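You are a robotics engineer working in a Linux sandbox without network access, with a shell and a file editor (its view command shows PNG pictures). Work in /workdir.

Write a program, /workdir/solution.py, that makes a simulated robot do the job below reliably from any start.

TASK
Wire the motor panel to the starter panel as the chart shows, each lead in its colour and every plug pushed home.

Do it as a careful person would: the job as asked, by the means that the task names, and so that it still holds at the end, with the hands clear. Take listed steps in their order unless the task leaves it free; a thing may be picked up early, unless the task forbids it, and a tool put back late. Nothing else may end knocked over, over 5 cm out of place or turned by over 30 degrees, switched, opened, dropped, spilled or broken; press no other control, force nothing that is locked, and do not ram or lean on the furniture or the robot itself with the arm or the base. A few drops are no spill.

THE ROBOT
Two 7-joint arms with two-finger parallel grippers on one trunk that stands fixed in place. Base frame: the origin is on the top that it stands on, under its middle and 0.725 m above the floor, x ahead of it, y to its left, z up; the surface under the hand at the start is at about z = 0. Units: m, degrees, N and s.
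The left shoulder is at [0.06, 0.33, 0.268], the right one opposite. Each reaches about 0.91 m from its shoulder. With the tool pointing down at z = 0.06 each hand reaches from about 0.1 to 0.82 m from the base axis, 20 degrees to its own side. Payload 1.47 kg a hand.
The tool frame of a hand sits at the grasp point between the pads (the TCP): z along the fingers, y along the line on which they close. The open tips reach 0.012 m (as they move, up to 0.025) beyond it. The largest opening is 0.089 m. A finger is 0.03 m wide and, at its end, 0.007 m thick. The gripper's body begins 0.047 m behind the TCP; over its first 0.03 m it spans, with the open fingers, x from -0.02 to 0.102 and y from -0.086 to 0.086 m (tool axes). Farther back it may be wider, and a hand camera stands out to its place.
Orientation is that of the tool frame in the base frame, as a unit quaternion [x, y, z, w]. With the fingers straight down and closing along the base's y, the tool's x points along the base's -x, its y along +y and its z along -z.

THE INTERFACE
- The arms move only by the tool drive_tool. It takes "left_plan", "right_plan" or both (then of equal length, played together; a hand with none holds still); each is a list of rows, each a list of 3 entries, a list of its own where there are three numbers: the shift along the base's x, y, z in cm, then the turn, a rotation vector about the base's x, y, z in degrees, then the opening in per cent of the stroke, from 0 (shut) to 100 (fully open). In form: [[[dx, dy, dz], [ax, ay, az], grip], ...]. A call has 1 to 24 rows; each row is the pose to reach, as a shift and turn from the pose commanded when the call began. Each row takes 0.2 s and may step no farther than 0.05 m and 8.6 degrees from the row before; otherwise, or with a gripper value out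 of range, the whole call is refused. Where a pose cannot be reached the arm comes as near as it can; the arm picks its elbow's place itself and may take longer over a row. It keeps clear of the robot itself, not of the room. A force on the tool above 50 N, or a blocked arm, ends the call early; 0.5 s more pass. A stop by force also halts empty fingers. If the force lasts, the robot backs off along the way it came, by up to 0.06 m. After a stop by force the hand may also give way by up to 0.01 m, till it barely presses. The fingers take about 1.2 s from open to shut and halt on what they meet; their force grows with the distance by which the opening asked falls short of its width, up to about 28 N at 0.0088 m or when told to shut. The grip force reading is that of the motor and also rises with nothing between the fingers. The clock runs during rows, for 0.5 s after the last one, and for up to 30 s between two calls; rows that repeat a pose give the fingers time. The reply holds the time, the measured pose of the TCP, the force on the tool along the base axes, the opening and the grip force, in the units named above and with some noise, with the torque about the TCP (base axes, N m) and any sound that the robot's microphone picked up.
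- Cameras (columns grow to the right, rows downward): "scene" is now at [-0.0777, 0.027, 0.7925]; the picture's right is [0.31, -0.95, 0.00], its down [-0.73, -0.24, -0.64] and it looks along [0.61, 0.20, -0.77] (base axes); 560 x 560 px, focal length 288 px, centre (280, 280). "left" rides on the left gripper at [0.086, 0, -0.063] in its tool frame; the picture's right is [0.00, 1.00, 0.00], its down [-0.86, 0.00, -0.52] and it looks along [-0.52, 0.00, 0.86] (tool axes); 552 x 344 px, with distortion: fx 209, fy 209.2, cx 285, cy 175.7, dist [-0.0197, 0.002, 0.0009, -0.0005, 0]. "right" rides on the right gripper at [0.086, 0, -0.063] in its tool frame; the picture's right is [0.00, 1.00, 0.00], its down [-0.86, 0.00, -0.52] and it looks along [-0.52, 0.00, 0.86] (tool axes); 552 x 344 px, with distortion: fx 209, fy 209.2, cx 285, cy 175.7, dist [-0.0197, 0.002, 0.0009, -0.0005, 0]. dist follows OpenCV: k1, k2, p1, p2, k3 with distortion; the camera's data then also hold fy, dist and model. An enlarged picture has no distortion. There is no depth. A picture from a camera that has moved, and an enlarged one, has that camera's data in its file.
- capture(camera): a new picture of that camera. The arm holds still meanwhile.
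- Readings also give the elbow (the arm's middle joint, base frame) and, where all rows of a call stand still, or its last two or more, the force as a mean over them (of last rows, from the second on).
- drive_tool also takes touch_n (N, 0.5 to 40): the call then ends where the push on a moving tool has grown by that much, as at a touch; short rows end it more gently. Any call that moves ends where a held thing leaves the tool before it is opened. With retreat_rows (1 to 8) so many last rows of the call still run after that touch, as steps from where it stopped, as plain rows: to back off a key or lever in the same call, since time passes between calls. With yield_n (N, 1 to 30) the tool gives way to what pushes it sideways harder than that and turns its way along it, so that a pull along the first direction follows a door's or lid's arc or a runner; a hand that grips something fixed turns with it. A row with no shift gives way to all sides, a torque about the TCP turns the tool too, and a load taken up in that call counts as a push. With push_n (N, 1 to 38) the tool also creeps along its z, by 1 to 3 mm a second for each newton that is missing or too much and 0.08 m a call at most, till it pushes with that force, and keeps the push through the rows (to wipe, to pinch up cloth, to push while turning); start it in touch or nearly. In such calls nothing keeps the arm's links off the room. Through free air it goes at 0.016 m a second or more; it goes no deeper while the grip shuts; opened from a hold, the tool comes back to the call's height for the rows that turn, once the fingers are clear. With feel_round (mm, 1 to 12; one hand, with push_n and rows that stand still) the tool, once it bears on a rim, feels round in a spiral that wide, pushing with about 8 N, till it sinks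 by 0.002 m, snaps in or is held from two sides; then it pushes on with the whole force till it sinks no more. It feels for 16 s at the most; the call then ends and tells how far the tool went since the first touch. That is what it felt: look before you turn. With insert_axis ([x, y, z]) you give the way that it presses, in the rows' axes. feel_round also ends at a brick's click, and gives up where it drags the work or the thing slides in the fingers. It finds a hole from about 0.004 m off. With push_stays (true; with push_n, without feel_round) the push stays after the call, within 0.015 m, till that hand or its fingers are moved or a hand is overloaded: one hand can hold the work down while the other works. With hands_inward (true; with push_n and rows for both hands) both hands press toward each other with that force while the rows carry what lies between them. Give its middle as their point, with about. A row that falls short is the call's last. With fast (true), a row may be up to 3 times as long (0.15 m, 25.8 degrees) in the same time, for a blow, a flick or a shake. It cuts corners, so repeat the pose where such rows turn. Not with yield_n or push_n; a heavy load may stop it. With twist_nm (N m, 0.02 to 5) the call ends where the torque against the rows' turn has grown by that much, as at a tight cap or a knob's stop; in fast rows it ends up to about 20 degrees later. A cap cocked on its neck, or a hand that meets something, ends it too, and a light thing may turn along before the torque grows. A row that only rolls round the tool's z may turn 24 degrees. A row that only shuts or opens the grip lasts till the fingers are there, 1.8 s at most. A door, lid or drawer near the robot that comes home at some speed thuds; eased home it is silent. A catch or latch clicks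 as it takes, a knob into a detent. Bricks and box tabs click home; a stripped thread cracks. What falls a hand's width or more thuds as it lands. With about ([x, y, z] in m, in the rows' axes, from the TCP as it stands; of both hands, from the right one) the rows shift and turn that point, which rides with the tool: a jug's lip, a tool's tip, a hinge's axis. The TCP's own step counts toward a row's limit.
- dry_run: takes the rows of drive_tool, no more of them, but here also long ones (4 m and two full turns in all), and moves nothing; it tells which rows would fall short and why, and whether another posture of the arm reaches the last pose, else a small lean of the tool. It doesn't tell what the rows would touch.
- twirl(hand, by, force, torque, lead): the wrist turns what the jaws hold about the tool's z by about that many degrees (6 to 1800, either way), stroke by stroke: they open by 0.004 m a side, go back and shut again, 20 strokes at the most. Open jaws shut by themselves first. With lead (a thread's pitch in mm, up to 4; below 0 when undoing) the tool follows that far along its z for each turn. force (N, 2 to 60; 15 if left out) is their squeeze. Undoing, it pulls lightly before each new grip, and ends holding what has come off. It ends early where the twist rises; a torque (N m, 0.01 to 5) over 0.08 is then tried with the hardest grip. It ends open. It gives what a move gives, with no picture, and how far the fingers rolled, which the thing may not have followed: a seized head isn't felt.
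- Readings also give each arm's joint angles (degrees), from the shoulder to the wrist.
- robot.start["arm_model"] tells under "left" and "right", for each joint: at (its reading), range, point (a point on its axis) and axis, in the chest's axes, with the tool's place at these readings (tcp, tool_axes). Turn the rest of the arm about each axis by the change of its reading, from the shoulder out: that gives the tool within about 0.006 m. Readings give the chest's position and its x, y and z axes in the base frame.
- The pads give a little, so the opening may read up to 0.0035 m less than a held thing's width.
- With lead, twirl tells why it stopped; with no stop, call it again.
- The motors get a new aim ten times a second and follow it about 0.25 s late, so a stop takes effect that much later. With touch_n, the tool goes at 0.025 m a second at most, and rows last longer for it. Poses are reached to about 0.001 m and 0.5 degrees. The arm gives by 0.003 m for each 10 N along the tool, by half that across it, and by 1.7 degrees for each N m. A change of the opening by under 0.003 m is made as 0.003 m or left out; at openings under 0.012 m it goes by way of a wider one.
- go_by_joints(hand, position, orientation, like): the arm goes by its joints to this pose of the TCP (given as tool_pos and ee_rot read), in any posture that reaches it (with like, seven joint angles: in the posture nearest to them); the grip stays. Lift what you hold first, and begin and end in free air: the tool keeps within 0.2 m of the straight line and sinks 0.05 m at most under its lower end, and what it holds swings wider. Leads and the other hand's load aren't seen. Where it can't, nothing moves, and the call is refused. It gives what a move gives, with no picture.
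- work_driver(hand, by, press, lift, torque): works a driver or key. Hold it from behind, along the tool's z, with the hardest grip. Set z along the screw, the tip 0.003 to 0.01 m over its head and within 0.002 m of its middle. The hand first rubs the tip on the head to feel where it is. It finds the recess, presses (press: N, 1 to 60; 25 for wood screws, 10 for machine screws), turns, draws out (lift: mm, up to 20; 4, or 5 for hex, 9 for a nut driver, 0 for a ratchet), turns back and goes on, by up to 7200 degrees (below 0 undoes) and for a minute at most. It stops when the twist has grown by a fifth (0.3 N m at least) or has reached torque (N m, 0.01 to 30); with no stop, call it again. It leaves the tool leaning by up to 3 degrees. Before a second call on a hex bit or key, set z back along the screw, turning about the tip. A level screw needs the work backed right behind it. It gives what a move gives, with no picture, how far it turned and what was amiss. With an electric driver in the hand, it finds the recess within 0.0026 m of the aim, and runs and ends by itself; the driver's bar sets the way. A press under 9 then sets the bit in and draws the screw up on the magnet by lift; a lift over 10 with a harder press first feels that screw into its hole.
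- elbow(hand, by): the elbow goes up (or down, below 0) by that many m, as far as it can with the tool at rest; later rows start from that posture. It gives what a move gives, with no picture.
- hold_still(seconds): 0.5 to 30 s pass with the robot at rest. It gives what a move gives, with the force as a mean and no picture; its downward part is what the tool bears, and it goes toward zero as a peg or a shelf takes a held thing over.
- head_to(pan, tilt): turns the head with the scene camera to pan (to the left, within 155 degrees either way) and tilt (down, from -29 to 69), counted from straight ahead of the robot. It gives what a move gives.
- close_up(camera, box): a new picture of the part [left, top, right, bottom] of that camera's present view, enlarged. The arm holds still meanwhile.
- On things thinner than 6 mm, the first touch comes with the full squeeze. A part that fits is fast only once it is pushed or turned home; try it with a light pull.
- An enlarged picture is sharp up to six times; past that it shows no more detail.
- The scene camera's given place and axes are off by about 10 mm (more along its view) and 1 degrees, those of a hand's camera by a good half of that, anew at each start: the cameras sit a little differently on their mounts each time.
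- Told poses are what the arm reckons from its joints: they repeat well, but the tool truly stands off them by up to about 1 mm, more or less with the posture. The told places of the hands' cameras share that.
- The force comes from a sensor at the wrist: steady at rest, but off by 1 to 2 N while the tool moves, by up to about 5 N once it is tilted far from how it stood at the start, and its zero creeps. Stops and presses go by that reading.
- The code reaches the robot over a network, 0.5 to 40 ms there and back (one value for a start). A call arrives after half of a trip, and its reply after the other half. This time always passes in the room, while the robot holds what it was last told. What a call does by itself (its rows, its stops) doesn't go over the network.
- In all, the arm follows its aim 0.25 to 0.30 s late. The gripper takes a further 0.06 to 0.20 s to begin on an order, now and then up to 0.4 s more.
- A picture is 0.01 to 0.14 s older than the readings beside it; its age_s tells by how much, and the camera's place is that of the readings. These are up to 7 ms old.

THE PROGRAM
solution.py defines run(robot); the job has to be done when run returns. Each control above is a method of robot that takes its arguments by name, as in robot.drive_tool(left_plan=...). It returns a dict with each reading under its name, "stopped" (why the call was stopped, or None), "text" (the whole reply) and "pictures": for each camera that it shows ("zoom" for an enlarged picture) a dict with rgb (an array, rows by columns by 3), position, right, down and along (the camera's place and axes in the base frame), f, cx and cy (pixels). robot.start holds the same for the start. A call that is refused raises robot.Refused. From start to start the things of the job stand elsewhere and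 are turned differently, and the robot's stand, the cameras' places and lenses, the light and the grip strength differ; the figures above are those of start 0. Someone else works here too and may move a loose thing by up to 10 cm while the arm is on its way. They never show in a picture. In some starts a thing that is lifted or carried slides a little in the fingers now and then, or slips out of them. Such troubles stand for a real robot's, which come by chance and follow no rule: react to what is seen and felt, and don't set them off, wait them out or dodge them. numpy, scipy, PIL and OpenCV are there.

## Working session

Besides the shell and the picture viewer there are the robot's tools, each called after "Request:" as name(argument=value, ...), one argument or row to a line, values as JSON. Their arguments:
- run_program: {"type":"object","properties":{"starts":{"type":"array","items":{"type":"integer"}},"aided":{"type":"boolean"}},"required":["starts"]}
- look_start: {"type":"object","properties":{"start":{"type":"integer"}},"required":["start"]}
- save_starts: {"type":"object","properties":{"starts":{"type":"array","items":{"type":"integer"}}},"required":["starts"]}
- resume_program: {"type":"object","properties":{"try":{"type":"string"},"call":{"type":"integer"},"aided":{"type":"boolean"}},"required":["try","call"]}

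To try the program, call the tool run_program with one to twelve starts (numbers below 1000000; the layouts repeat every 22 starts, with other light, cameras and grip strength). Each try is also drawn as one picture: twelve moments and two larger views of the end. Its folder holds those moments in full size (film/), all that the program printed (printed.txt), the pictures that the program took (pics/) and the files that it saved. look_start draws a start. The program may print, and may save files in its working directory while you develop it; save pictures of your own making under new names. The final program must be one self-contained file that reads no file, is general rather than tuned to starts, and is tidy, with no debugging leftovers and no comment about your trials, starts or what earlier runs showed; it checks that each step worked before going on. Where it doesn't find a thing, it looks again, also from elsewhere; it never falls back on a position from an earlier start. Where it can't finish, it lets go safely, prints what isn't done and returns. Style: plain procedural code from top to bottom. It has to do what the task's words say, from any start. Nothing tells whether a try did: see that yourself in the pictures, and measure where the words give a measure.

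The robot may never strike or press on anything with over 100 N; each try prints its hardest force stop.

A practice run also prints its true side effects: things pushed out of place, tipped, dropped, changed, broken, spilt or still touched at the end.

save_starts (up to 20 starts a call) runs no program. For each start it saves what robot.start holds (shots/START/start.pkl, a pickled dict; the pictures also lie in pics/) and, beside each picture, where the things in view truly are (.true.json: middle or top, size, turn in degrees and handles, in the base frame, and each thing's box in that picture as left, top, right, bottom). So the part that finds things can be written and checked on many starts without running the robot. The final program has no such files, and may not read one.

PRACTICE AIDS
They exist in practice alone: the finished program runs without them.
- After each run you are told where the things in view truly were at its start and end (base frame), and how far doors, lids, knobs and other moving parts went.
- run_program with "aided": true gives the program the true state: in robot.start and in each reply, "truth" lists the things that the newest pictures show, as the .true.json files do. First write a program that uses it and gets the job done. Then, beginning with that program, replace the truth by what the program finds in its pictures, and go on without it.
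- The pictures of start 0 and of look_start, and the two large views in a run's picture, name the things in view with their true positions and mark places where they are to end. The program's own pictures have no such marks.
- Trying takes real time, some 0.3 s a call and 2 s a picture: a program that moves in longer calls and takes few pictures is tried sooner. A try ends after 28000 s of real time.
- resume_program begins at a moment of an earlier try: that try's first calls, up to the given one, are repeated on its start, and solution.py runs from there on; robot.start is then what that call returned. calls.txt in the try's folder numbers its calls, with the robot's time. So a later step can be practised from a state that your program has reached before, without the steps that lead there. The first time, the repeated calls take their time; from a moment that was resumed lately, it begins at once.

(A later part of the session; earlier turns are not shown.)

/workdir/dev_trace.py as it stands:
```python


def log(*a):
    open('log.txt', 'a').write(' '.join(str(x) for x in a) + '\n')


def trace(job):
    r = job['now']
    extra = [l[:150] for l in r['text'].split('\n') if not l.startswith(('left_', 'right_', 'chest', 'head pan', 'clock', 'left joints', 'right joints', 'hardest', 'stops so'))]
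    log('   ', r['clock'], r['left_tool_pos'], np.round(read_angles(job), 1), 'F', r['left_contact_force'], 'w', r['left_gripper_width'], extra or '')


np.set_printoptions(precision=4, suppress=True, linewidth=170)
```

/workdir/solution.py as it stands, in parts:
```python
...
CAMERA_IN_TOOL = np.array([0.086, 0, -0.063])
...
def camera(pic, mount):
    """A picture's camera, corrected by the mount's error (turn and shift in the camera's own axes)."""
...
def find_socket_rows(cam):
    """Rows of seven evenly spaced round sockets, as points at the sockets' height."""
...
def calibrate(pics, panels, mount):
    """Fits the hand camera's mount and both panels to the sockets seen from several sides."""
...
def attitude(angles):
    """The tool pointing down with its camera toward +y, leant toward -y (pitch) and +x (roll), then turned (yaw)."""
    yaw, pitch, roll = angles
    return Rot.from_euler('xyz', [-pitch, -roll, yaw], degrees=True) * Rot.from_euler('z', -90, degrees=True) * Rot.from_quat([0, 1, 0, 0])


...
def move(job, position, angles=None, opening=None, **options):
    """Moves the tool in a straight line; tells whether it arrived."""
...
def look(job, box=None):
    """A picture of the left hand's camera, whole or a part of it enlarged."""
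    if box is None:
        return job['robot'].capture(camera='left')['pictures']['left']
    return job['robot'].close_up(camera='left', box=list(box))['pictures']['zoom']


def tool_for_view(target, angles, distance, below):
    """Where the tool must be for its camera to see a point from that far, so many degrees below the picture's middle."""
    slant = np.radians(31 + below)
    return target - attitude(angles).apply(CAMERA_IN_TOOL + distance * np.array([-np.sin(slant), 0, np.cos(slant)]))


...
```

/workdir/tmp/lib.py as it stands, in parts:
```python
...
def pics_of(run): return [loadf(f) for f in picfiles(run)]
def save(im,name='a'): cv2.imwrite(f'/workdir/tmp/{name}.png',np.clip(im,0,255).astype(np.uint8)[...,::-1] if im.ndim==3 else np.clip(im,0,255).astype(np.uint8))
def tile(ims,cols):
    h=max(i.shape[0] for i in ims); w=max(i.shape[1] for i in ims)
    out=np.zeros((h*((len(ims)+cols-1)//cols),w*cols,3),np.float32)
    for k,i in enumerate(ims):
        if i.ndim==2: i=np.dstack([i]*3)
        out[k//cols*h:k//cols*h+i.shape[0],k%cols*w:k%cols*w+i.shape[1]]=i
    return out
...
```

```bash
cd /workdir; ls runs/010_start0/pics/*.png | wc -l; grep -v '^    ' runs/010_start0/log.txt | cut -c1-200 | head -60; grep -n 'stopped\|heard' runs/010_start0/log.txt | cut -c1-200; cd tmp; python - <<'EOF'
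from lib import *
P=pics_of('010_start0')[7:]
T=[p['rgb'] for p in P if abs(p['f']-209*552/340)<25]
print(len(T))
save(tile(T[:15],3))
EOF
```

```text
49
[-0.0044 -0.0002 -0.0029 -0.0014 -0.0033  0.0029] [array([ 0.3682,  0.0742,  0.0499, -0.001 ,  0.0341]), array([ 0.6323,  0.074 ,  0.0499, -0.0008,  0.0341])] 68 0.02721685394575957
green 0 [{'at': array([0.4177, 0.1649, 0.0062]), 'yaw': np.float64(0.4008158503988657), 'edge': np.float64(0.5897105463354905), 'score': np.float64(1.3170999163874695), 'colour': 'green', 'lead': np.f
near [{'at': array([0.3656, 0.1452, 0.0062]), 'yaw': np.float64(0.3928158503988657), 'edge': np.float64(0.6831431334197514), 'score': np.float64(1.2967728083976187), 'colour': 'green', 'lead': np.floa
green 1 [{'at': array([0.4195, 0.1642, 0.0062]), 'yaw': np.float64(0.37531585039886606), 'edge': np.float64(0.5860728391693413), 'score': np.float64(1.3181775966430689), 'colour': 'green', 'lead': np.
near [{'at': array([0.419 , 0.1657, 0.0062]), 'yaw': np.float64(0.38331585039886606), 'edge': np.float64(0.6788220469570913), 'score': np.float64(1.3181265975759628), 'colour': 'green', 'lead': np.flo
brown 0 [{'at': array([0.4704, 0.1504, 0.0062]), 'yaw': np.float64(0.10378292519943288), 'edge': np.float64(0.5151039068586235), 'score': np.float64(1.2728510696656197), 'colour': 'brown', 'lead': np.
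near [{'at': array([0.4706, 0.1507, 0.0062]), 'yaw': np.float64(0.10453292519943291), 'edge': np.float64(0.5841356304215105), 'score': np.float64(1.2809692928705108), 'colour': 'brown', 'lead': np.flo
brown 1 [{'at': array([0.5396, 0.1432, 0.0062]), 'yaw': np.float64(0.31956585039886587), 'edge': np.float64(0.5597916529381542), 'score': np.float64(1.2956037493131356), 'colour': 'brown', 'lead': np.
near [{'at': array([0.5393, 0.1427, 0.0062]), 'yaw': np.float64(0.3315658503988659), 'edge': np.float64(0.597430270117593), 'score': np.float64(1.311117735510248), 'colour': 'brown', 'lead': np.float6
blue 0 [{'at': array([0.5549, 0.1778, 0.0062]), 'yaw': np.float64(0.13953292519943306), 'edge': np.float64(0.8028720731697669), 'score': np.float64(1.1646733160591336), 'colour': 'blue', 'lead': np.fl
near [{'at': array([0.551 , 0.1798, 0.0062]), 'yaw': np.float64(0.13153292519943305), 'edge': np.float64(0.7721855584741776), 'score': np.float64(1.2703741110983593), 'colour': 'blue', 'lead': np.floa
blue 1 [{'at': array([0.6192, 0.1927, 0.0062]), 'yaw': np.float64(1.1517304763960308), 'edge': np.float64(0.5947520562955333), 'score': np.float64(1.2258352051334047), 'colour': 'blue', 'lead': np.flo
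near [{'at': array([0.6203, 0.1938, 0.0062]), 'yaw': np.float64(1.1524804763960308), 'edge': np.float64(0.7018437266464663), 'score': np.float64(1.2788173701110845), 'colour': 'blue', 'lead': np.float
red 0 [{'at': array([0.6764, 0.1576, 0.0062]), 'yaw': np.float64(-0.38406585039886565), 'edge': np.float64(0.6338822167684047), 'score': np.float64(1.1754142177259457), 'colour': 'red', 'lead': np.flo
near [{'at': array([0.6761, 0.1573, 0.0062]), 'yaw': np.float64(-0.3753158503988665), 'edge': np.float64(0.751373847177745), 'score': np.float64(1.2420022879621353), 'colour': 'red', 'lead': np.float6
red 1 [{'at': array([0.6141, 0.1749, 0.0062]), 'yaw': np.float64(1.1164475511965977), 'edge': np.float64(0.6295890107577233), 'score': np.float64(1.111585144920161), 'colour': 'red', 'lead': np.float6
near [{'at': array([0.6139, 0.1772, 0.0062]), 'yaw': np.float64(1.1259475511965977), 'edge': np.float64(0.7466439930059674), 'score': np.float64(1.2725221179612092), 'colour': 'red', 'lead': np.float6
grey 0 [{'at': array([0.3299, 0.2586, 0.0062]), 'yaw': np.float64(-0.0007500000000000284), 'edge': np.float64(0.7986063229669496), 'score': np.float64(1.3898434906438437), 'colour': 'grey', 'lead': np
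near [{'at': array([0.33  , 0.2585, 0.0062]), 'yaw': np.float64(-0.016750000000000043), 'edge': np.float64(0.6824487088366318), 'score': np.float64(1.1886465323065882), 'colour': 'grey', 'lead': np.fl
grey 1 [{'at': array([0.4335, 0.1481, 0.0062]), 'yaw': np.float64(1.3525134015954636), 'edge': np.float64(0.5734988283346174), 'score': np.float64(1.1339405558030133), 'colour': 'grey', 'lead': np.flo
near [{'at': array([0.4368, 0.1534, 0.0062]), 'yaw': np.float64(1.1609804763960305), 'edge': np.float64(0.3475900153995899), 'score': np.float64(0.8804911980229382), 'colour': 'grey', 'lead': np.float
yellow 0 [{'at': array([0.2471, 0.1726, 0.0062]), 'yaw': np.float64(0.09503292519943285), 'edge': np.float64(0.7970380235318238), 'score': np.float64(1.164000202612033), 'colour': 'yellow', 'lead': np
near [{'at': array([0.1918, 0.1695, 0.0062]), 'yaw': np.float64(0.07799999999999985), 'edge': np.float64(0.7594939608297339), 'score': np.float64(1.187724280016699), 'colour': 'yellow', 'lead': np.flo
yellow 1 [{'at': array([0.2476, 0.1725, 0.0062]), 'yaw': np.float64(0.09578292519943288), 'edge': np.float64(0.7885774876763578), 'score': np.float64(1.1694534523304392), 'colour': 'yellow', 'lead': n
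near [{'at': array([0.2476, 0.1729, 0.0062]), 'yaw': np.float64(0.09624999999999995), 'edge': np.float64(0.795046200119009), 'score': np.float64(1.1888663328597264), 'colour': 'yellow', 'lead': np.flo
26:    53.6 [0.2659, 0.0957, 0.0715] [ 0.5 -0.9 -0.2] F [3.3, 24.1, 8.8] w 0.0123 ['heard: snap']
27:    54.8 [0.266, 0.0961, 0.0713] [-0.1 -0.2 -0. ] F [0.7, 0.3, -0.1] w 0.0123 ["stopped in row 1 (left hand): the force on the tool changed by as much as was asked; the commanded pose now lies on t
50:    89.5 [0.5302, 0.0968, 0.071] [ 0.3 -1.  -0.8] F [-8.3, 25.0, 8.8] w 0.0129 ['heard: snap']
75:    122.7 [0.47, 0.1024, 0.0708] [ 0.4 -0.2 -0.1] F [0.2, 0.8, 0.3] w 0.0123 ["stopped in row 1 (left hand): the force on the tool changed by as much as was asked; the commanded pose now lies on th
91:    143.9 [0.5297, 0.1679, 0.0994] [19.  -0.3 -0.1] F [-0.4, -1.4, -4.0] w 0.0123 ["stopped in row 3 (left hand): the force on the tool changed by as much as was asked; the commanded pose now lies 
92:    145.7 [0.5458, 0.1628, 0.0965] [17.2 -0.3 -0.4] F [-5.7, -1.3, -2.8] w 0.0123 ["stopped in row 1 (left hand): the force on the tool changed by as much as was asked; the commanded pose now lies 
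93:    148.1 [0.5807, 0.1392, 0.0285] [16.6 -4.7 -6.6] F [-13.0, -1.2, 1.1] w 0.0123 ['stopped in row 5 (left hand): the force on the tool passed its limit at 51 N (the readings are from after the sto
94:    149.7 [0.5836, 0.1351, 0.0281] [16.4 -4.4 -7.6] F [-15.3, 0.1, 2.9] w 0.0123 ['stopped in row 3 (left hand): the force on the tool passed its limit at 51 N (the readings are from after the stop
95:    150.9 [0.5851, 0.134, 0.0282] [15.8 -3.8 -8.5] F [-17.2, 1.4, 3.7] w 0.0123 ['stopped in row 3 (left hand): the force on the tool passed its limit at 57 N (the readings are from after the stop)
96:    151.8 [0.5847, 0.1336, 0.0283] [15.5 -3.8 -9.2] F [-18.3, 2.3, 3.7] w 0.0123 ['stopped in row 2 (left hand): the force on the tool passed its limit at 51 N (the readings are from after the stop
97:    152.7 [0.5853, 0.1325, 0.0283] [ 15.   -3.3 -10.4] F [-18.6, 2.2, 4.7] w 0.0123 ['stopped in row 2 (left hand): the force on the tool passed its limit at 54 N (the readings are from after the s
99:    157.3 [0.581, 0.1317, 0.028] [ 15.6  -2.8 -10.2] F [-11.4, 0.8, 1.5] w 0.0123 ["stopped in row 1 (left hand): the force on the tool changed by as much as was asked; the commanded pose now lies 
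102:    161.9 [0.5547, 0.1751, 0.106] [  5.8 -14.2 -10.2] F [0.8, 0.0, -10.6] w 0.0879 ['stopped in row 6 (left hand): the arm was blocked; the commanded pose is now the measured one']
115:    182.7 [0.5438, 0.1962, 0.0769] [ 7.4 -0.4 -0.2] F [-1.5, -3.8, -2.5] w 0.0132 ["stopped in row 3 (left hand): the force on the tool changed by as much as was asked; the commanded pose now lies
120:    196.8 [0.3686, 0.0962, 0.0703] [ 1.  -0.7 -0.7] F [1.8, 23.6, 5.6] w 0.0137 ['heard: snap']
121:    197.9 [0.3687, 0.0965, 0.0703] [ 0.6 -0.2 -0.1] F [1.8, -0.6, -1.9] w 0.0137 ["stopped in row 1 (left hand): the force on the tool changed by as much as was asked; the commanded pose now lies 
138:    226.0 [0.5643, 0.0959, 0.0706] [ 0.5 -1.  -0.6] F [-8.9, 24.9, 9.3] w 0.0129 ['heard: snap']
161:    271.1 [0.3337, 0.0949, 0.0705] [ 0.6 -1.  -0.2] F [0.1, 25.7, 7.1] w 0.0123 ['heard: snap']
183:    307.2 [0.6325, 0.096, 0.0712] [ 0.3 -1.4 -0.4] F [-11.7, 24.5, 8.6] w 0.0129 ['heard: snap']
208:    346.8 [0.4018, 0.1096, 0.0723] [ 0.2 -0.2  0.1] F [0.6, 1.1, 0.3] w 0.0123 ["stopped in row 1 (left hand): the force on the tool changed by as much as was asked; the commanded pose now lies on
232:    387.6 [0.6688, 0.1076, 0.0692] [ 1.1 -2.2  0.1] F [0.0, 0.8, 0.0] w 0.0123 ["stopped in row 1 (left hand): the force on the tool changed by as much as was asked; the commanded pose now lies on
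256:    419.9 [0.3003, 0.0911, 0.0699] [ 0.3  0.2 -0.3] F [0.3, 0.7, 0.2] w 0.0 ["stopped in row 1 (left hand): the force on the tool changed by as much as was asked; the commanded pose now lies on th
15
```

View /workdir/tmp/a.png

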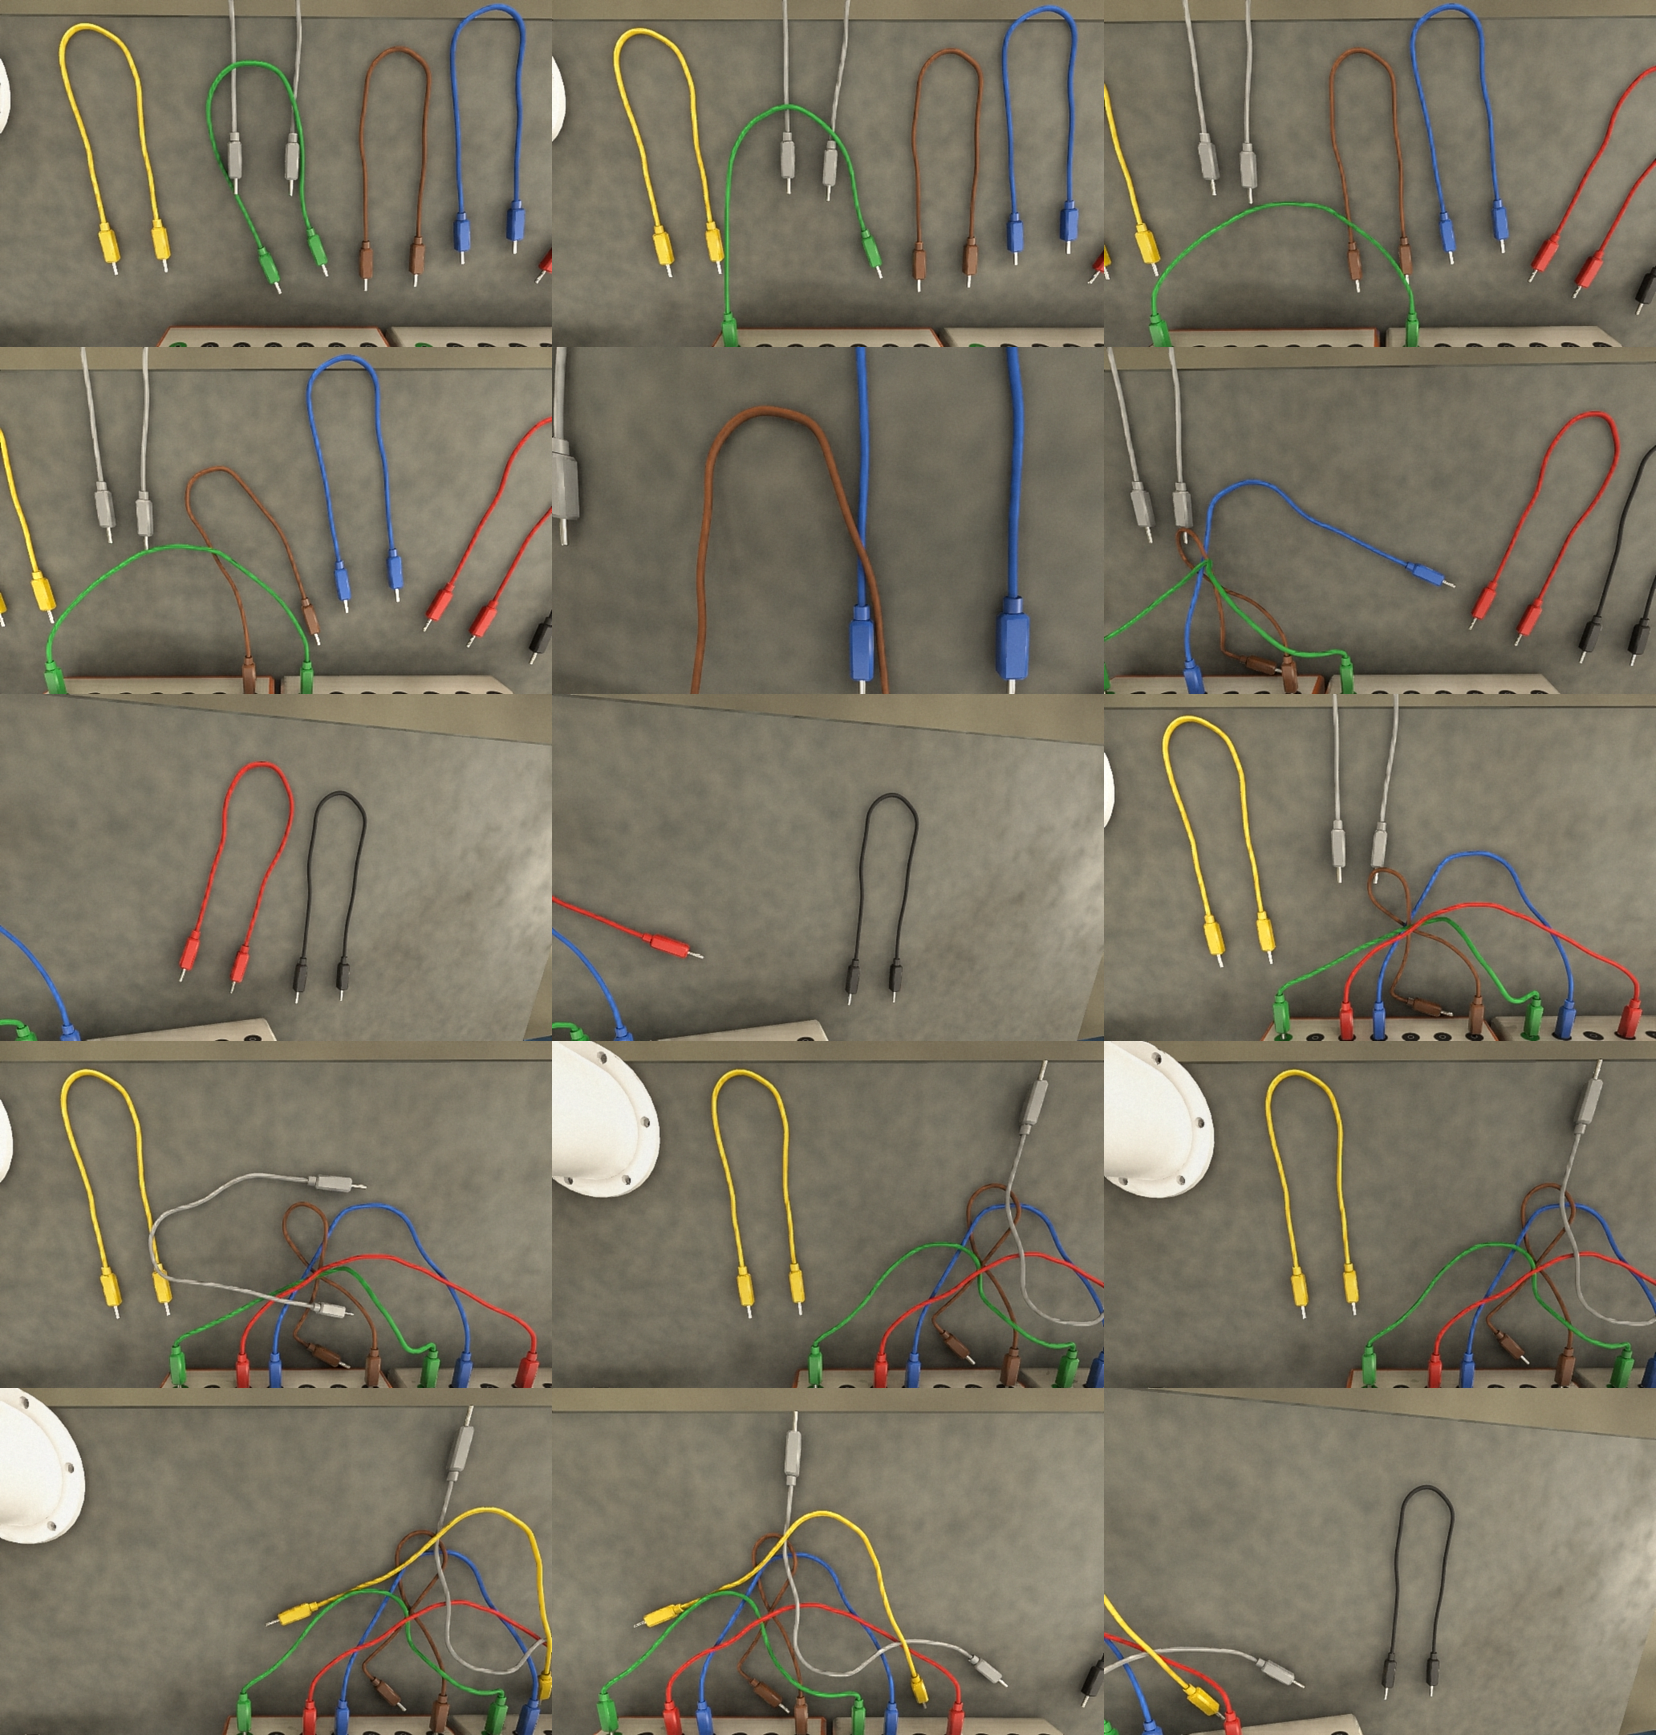

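```bash
cd /workdir; sed -n '10,29p;60,77p;192,210p;242,257p' runs/010_start0/log.txt | cut -c1-125; cd tmp; python - <<'EOF'
from lib import *
P=pics_of('010_start0')[7:]
T=[p['rgb'] for p in P if abs(p['f']-209*552/160)<45]
print(len(T))
save(tile(T[:12],3))
EOF
```

```text
    29.0 [0.3612, 0.1527, 0.1204] [21.8 -0.4 -0.4] F [0.3, 0.1, 0.5] w 0.0888 
near [{'at': array([0.3656, 0.1452, 0.0062]), 'yaw': np.float64(0.3928158503988657), 'edge': np.float64(0.6831431334197514), 
    31.3 [0.3616, 0.1541, 0.0694] [22.4  0.   0.2] F [-0.1, 0.0, 0.3] w 0.0888 
    33.0 [0.3615, 0.1541, 0.0693] [22.4  0.1  0.2] F [0.1, 0.1, 0.3] w 0.0235 
    33.7 [0.3625, 0.1551, 0.0456] [22.4  0.   0.2] F [0.1, 0.2, 0.3] w 0.0235 
    34.5 [0.3618, 0.1539, 0.0448] [22.8  0.  -0.3] F [0.0, -0.1, 0.1] w 0.0235 
    35.2 [0.3611, 0.1549, 0.0449] [22.4  0.   0.2] F [0.0, -0.1, 0.1] w 0.0235 
    36.0 [0.3626, 0.1548, 0.0447] [22.4  0.  -0.3] F [-0.1, -0.1, 0.2] w 0.0235 
    36.7 [0.361, 0.1549, 0.0447] [22.4  0.1  0.2] F [0.2, -0.1, 0.1] w 0.0235 
    37.9 [0.3616, 0.1532, 0.0283] [22.4  0.1  0.2] F [0.2, 0.1, 0.2] w 0.0235 
    39.2 [0.3617, 0.1532, 0.0282] [22.4  0.1 -0.3] F [0.1, 0.0, 0.2] w 0.0123 
    43.2 [0.3536, 0.1737, 0.1099] [22.8 -0.4  0.2] F [0.3, -0.2, -0.2] w 0.0123 
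    47.7 [0.2667, 0.1351, 0.1098] [-0.2 -0.  -0. ] F [0.1, 0.1, 0.2] w 0.0123 
    48.6 [0.266, 0.1205, 0.0708] [-0.2 -0.  -0. ] F [0.5, 0.1, -0.3] w 0.0123 
    49.4 [0.2663, 0.1199, 0.0712] [ 0.3 -0.  -0. ] F [0.3, 0.1, 0.0] w 0.0123 
    50.1 [0.2662, 0.1202, 0.0711] [-0.2  0.2  0. ] F [0.3, 0.1, -0.1] w 0.0123 
    53.6 [0.2659, 0.0957, 0.0715] [ 0.5 -0.9 -0.2] F [3.3, 24.1, 8.8] w 0.0123 ['heard: snap']
    54.8 [0.266, 0.0961, 0.0713] [-0.1 -0.2 -0. ] F [0.7, 0.3, -0.1] w 0.0123 ["stopped in row 1 (left hand): the force on th
    55.9 [0.266, 0.0962, 0.0713] [-0.1  0.2  0.1] F [0.0, 0.1, -0.2] w 0.0235 
    56.9 [0.2657, 0.096, 0.1312] [-0.2 -0.2  0.1] F [0.2, 0.0, 0.2] w 0.0235 
    102.8 [0.4697, 0.1609, 0.0457] [ 5.7  0.2 -0. ] F [0.4, -0.1, 0.2] w 0.0241 
    103.5 [0.4694, 0.1599, 0.0438] [ 6.3  0.1 -0.1] F [0.4, -0.1, 0.2] w 0.0241 
    104.3 [0.4702, 0.1613, 0.045] [ 6.3  0.2 -0. ] F [0.2, -0.1, 0.1] w 0.0241 
    105.0 [0.4692, 0.1608, 0.0459] [5.7 0.  0.3] F [0.3, -0.1, 0.0] w 0.0241 
    105.7 [0.4698, 0.1601, 0.0447] [ 5.7 -0.3 -0.2] F [0.3, 0.0, 0.1] w 0.0241 
    107.0 [0.4692, 0.1609, 0.0272] [ 6.2  0.1 -0.1] F [0.3, -0.1, 0.1] w 0.0241 
    108.3 [0.4692, 0.1609, 0.0273] [ 6.2  0.1 -0.1] F [0.3, -0.1, 0.2] w 0.0123 
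    112.2 [0.4676, 0.1806, 0.1108] [ 6.2  0.1 -0.1] F [0.2, -0.2, -0.4] w 0.0123 
    114.6 [0.4706, 0.1347, 0.1088] [0.2 0.  0.2] F [0.1, 0.1, -0.2] w 0.0123 
    115.5 [0.4703, 0.1203, 0.0716] [-0.3  0.1  0.2] F [0.1, -0.2, -0.2] w 0.0123 
    116.3 [0.4701, 0.1202, 0.0716] [ 0.2 -0.4  0.1] F [-0.1, -0.2, -0.3] w 0.0123 
    117.0 [0.4702, 0.1202, 0.0706] [ 0.2  0.2 -0.2] F [0.2, 0.1, -0.2] w 0.0123 
    117.7 [0.4714, 0.1204, 0.0715] [-0.3  0.2 -0.2] F [0.2, 0.0, -0.1] w 0.0123 
    118.5 [0.4702, 0.1202, 0.0703] [0.2 0.2 0.2] F [0.3, -0.1, -0.2] w 0.0123 
    122.0 [0.4699, 0.1036, 0.0705] [ 0.2 -0.4 -0.2] F [1.5, 11.4, 4.1] w 0.0123 
    122.7 [0.47, 0.1024, 0.0708] [ 0.4 -0.2 -0.1] F [0.2, 0.8, 0.3] w 0.0123 ["stopped in row 1 (left hand): the force on the
    123.6 [0.4699, 0.1024, 0.0707] [ 0.4 -0.2 -0.1] F [0.3, 0.0, 0.0] w 0.0235 
    124.5 [0.4694, 0.102, 0.1302] [-0.2  0.2  0.1] F [0.2, -0.1, 0.1] w 0.0235 
    320.6 [0.3308, 0.2691, 0.0691] [-0.6 -0.2 -0.2] F [0.0, -0.2, -0.1] w 0.0241 
    321.4 [0.3304, 0.2679, 0.0448] [-1.1  0.1  0.4] F [0.5, 0.0, 0.3] w 0.0241 
    322.1 [0.3301, 0.2689, 0.045] [-1.2 -0.2 -0.2] F [0.1, 0.1, 0.1] w 0.0241 
    322.8 [0.3303, 0.2681, 0.0448] [-0.6  0.2 -0.2] F [0.3, 0.0, 0.1] w 0.0241 
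    323.6 [0.33, 0.2692, 0.0448] [-1.1  0.1  0.4] F [0.3, -0.1, 0.2] w 0.0241 
    324.4 [0.3304, 0.2678, 0.0449] [-0.6 -0.3 -0.2] F [-0.1, 0.0, -0.1] w 0.0241 
    325.6 [0.3298, 0.2688, 0.0282] [-1.2  0.2  0. ] F [0.2, 0.2, -0.1] w 0.0241 
    327.0 [0.3298, 0.2689, 0.0282] [-1.2  0.2 -0.1] F [0.2, 0.0, -0.2] w 0.0123 
    330.9 [0.3303, 0.2883, 0.11] [-1.2  0.2  0. ] F [0.2, 0.0, -0.4] w 0.0123 
    338.2 [0.4025, 0.1348, 0.1101] [ 0.3 -0.3 -0.2] F [0.0, 0.3, -0.2] w 0.0123 
    339.1 [0.4021, 0.1209, 0.0705] [-0.1  0.2  0.1] F [-0.1, 0.1, 0.1] w 0.0123 
    339.8 [0.4027, 0.1194, 0.0714] [-0.2 -0.2 -0.1] F [0.1, 0.2, -0.2] w 0.0123 
    340.6 [0.4025, 0.1206, 0.0715] [0.4 0.2 0.1] F [0.1, 0.1, 0.1] w 0.0123 
    341.3 [0.4024, 0.1206, 0.0701] [-0.2 -0.2 -0.1] F [0.1, 0.1, 0.0] w 0.0123 
    342.1 [0.4019, 0.1193, 0.0716] [-0.1  0.3  0.2] F [0.1, 0.1, -0.1] w 0.0123 
    345.6 [0.402, 0.1116, 0.0722] [ 0.7 -0.8 -0.5] F [-4.0, 25.4, 9.3] w 0.0123 
    346.8 [0.4018, 0.1096, 0.0723] [ 0.2 -0.2  0.1] F [0.6, 1.1, 0.3] w 0.0123 ["stopped in row 1 (left hand): the force on t
    347.7 [0.4018, 0.1097, 0.0723] [0.2 0.2 0.3] F [0.2, 0.1, 0.0] w 0.0235 
    348.8 [0.4019, 0.1108, 0.1318] [-0.3  0.  -0.2] F [0.2, 0.0, 0.1] w 0.0235 
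    401.1 [0.1913, 0.1796, 0.0608] [ 4.2 -0.1 -0.2] F [0.3, -0.2, 0.1] w 0.0244 ["left hand out of reach, approached as far a
    401.8 [0.1913, 0.1796, 0.0609] [ 4.2 -0.1 -0.2] F [0.2, -0.3, 0.0] w 0.0244 ["left hand out of reach, approached as far a
    402.5 [0.1913, 0.1796, 0.0609] [ 4.2 -0.1 -0.2] F [0.3, -0.3, 0.1] w 0.0244 ["left hand out of reach, approached as far a
    403.3 [0.1913, 0.1796, 0.0609] [ 4.2 -0.1 -0.2] F [0.4, -0.2, 0.0] w 0.0244 ["left hand out of reach, approached as far a
    404.0 [0.1913, 0.1796, 0.0609] [ 4.2 -0.1 -0.2] F [0.3, -0.3, 0.1] w 0.0244 ["left hand out of reach, approached as far a
    405.1 [0.1913, 0.1796, 0.0608] [ 4.2 -0.1 -0.2] F [0.3, -0.3, -0.1] w 0.0 
    405.9 [0.1915, 0.1819, 0.0655] [ 4.2 -0.1 -0.2] F [0.2, 0.0, -0.1] w 0.0 ["left hand out of reach, approached as far as t
    411.4 [0.2993, 0.1345, 0.1097] [0.1 0.  0.2] F [-0.1, 0.0, 0.0] w 0.0 
    412.4 [0.3004, 0.1211, 0.0716] [-0.  -0.1  0.1] F [0.1, 0.0, 0.5] w 0.0 
    413.1 [0.3005, 0.1199, 0.0711] [-0.  -0.   0.2] F [0.3, -0.2, 0.2] w 0.0 
    413.9 [0.2996, 0.1198, 0.0713] [-0.  -0.   0.2] F [0.3, 0.0, 0.1] w 0.0 
    414.6 [0.3002, 0.121, 0.0714] [-0.   0.2 -0.3] F [0.2, -0.3, -0.2] w 0.0 
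    415.3 [0.3005, 0.1199, 0.0702] [0.  0.1 0.1] F [0.3, -0.2, 0.0] w 0.0 
    418.9 [0.3003, 0.0911, 0.0699] [ 0.6 -0.1 -0.4] F [2.1, 25.0, 8.0] w 0.0 
    419.9 [0.3003, 0.0911, 0.0699] [ 0.3  0.2 -0.3] F [0.3, 0.7, 0.2] w 0.0 ["stopped in row 1 (left hand): the force on the 
    421.2 [0.3003, 0.0912, 0.07] [0.3 0.  0.2] F [1.0, 1.1, 0.1] w 0.0235 
12
```

View /workdir/tmp/a.png

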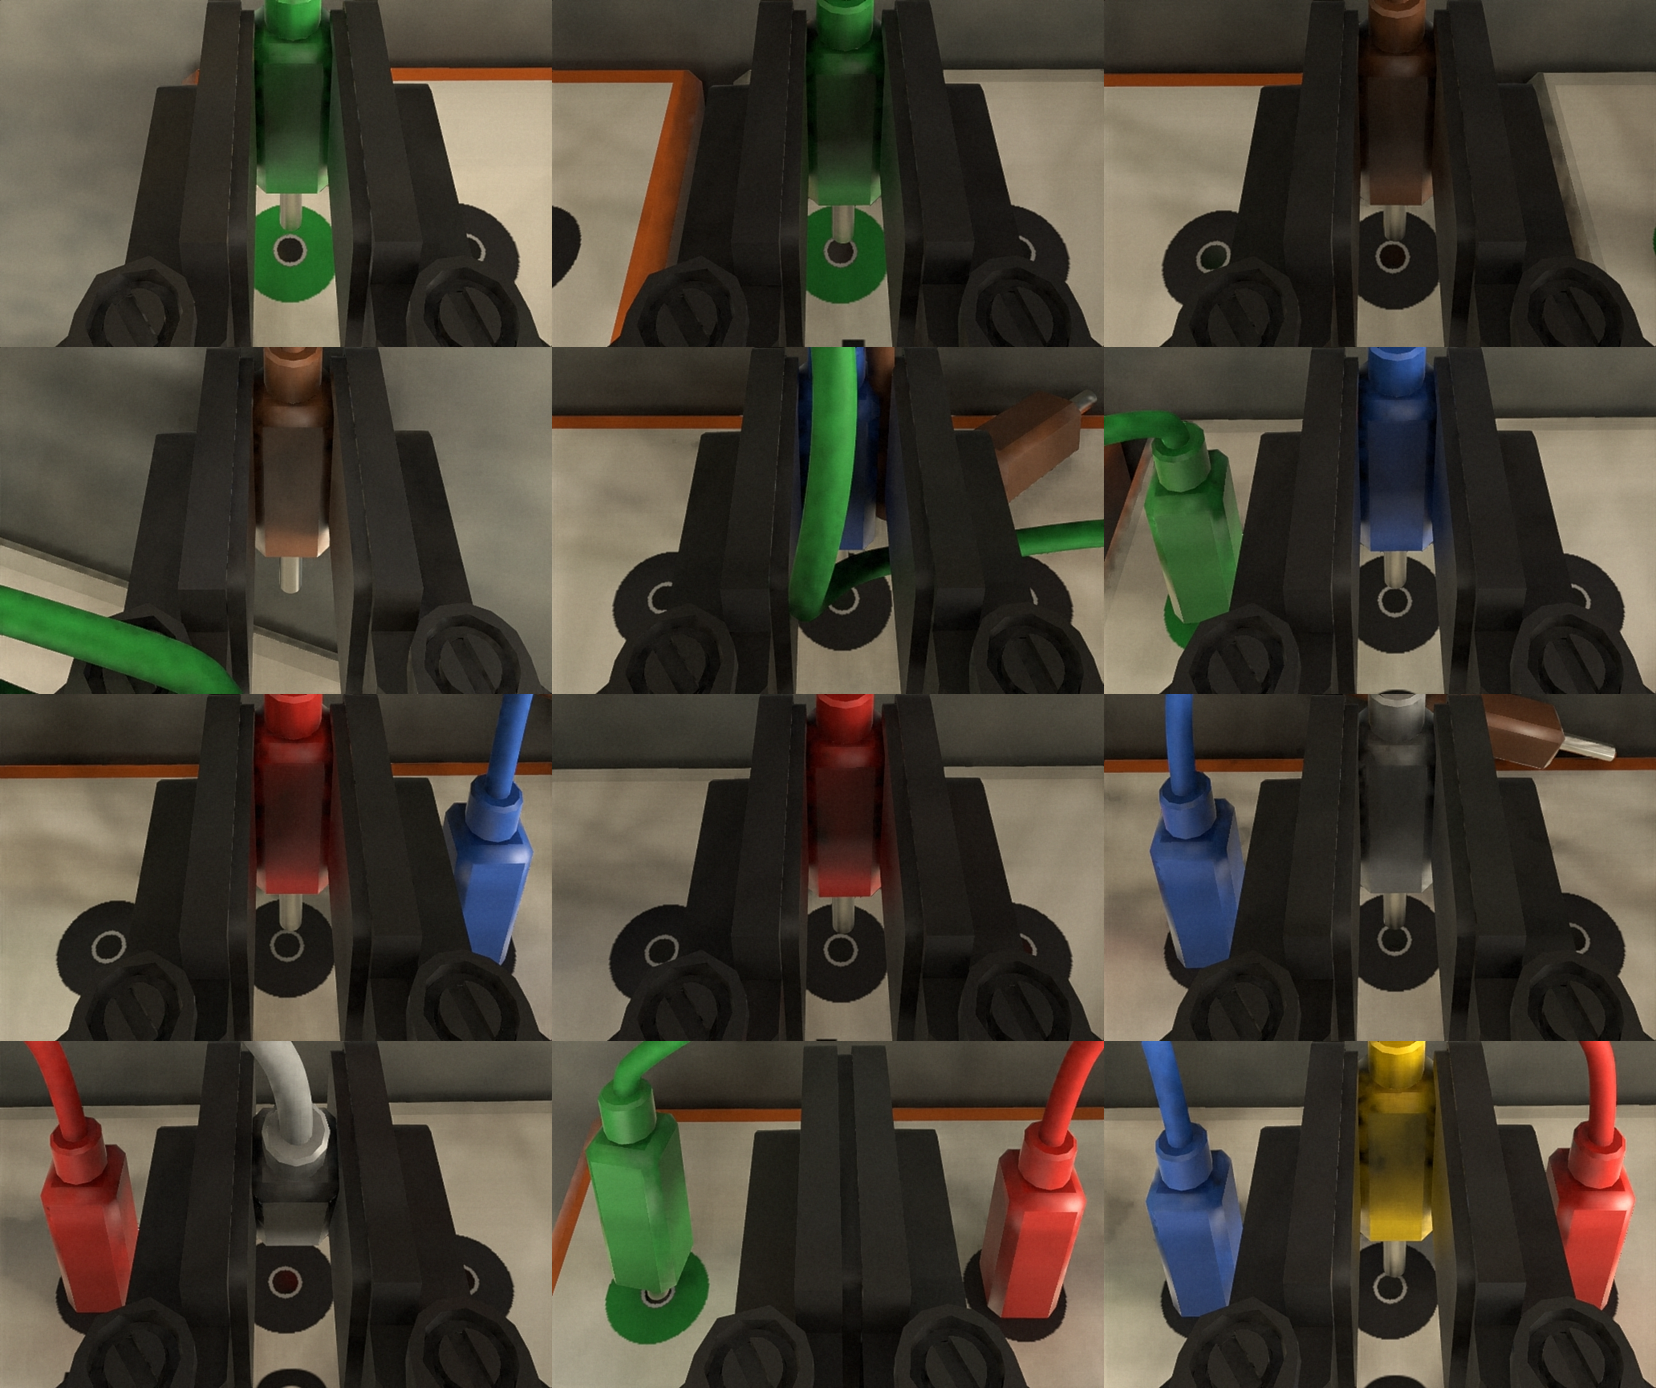

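```bash
cd /workdir; cat > exp_begin.py <<'EOF'


def begin(robot, labels=False):
    job = {'robot': robot, 'now': robot.start, 'opening': 100}
    shift = np.array([0.48, -0.14, 0.48]) - robot.start['right_tool_pos']
    n = int(np.linalg.norm(shift) / 0.04) + 1
    robot.drive_tool(right_plan=[[list(100 * shift * k / n), [0, 0, 0], 100] for k in range(1, n + 1)])
    job['angles'] = np.array([0, 35.0, 0])
    job['now'] = robot.go_by_joints(hand='left', position=list(tool_for_view(np.array([0.5, 0.07, 0.05]), job['angles'], 0.32, -15)),
                                    orientation=list(attitude(job['angles']).as_quat()), like=[5, 0, 0, 110, 35, 70, 80])
    pics = [look(job)]
    rows = find_socket_rows(camera(pics[0], np.zeros(6)))
    panels = [np.r_[r[3], np.arctan2(*(r[6] - r[0])[1::-1]), np.linalg.norm(r[6] - r[0]) / 6] for r in rows]
    for n, yaw, pitch, d, below in ((0, 0, 50, .22, -20), (0, -28, 30, .22, -10), (0, 0, 5, .21, 8), (1, 0, 5, .21, 8), (1, 28, 30, .22, -10), (1, 0, 50, .22, -20)):
        move(job, tool_for_view(panels[n][:3], (yaw, pitch, 0), d, below), (yaw, pitch, 0))
        pics.append(look(job))
        if labels and pitch == 50:
            look(job, [145, 20, 425, 196])
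    job['mount'], job['panels'], count, err = calibrate(pics, panels, np.zeros(6))
    log(job['mount'].tolist(), [p.tolist() for p in job['panels']], count, err)
    return job
EOF
cat > exp2.py <<'EOF'

def run(robot):
    job = begin(robot, True)
    move(job, np.array([0.62, 0.15, 0.32]), (0, 59, 0))
    look(job)
    look(job, [135, 45, 445, 240])
    ang = (0, -10, 0)
    move(job, np.array([0.5, 0.25, 0.42]) - attitude(ang).apply(CAMERA_IN_TOOL), ang, 100)
    look(job)
    look(job, [40, 0, 380, 214])
    look(job, [190, 0, 530, 214])
    ang = (0, 0, 25)
    move(job, np.array([0.79, 0.14, 0.006]) - attitude(ang).apply([0, 0, 0.13]), ang, 100)
    look(job, [135, 35, 435, 224])
EOF
cat src/p*.py dev_trace.py exp_begin.py exp2.py > solution.py
```

```text
(no output)
```

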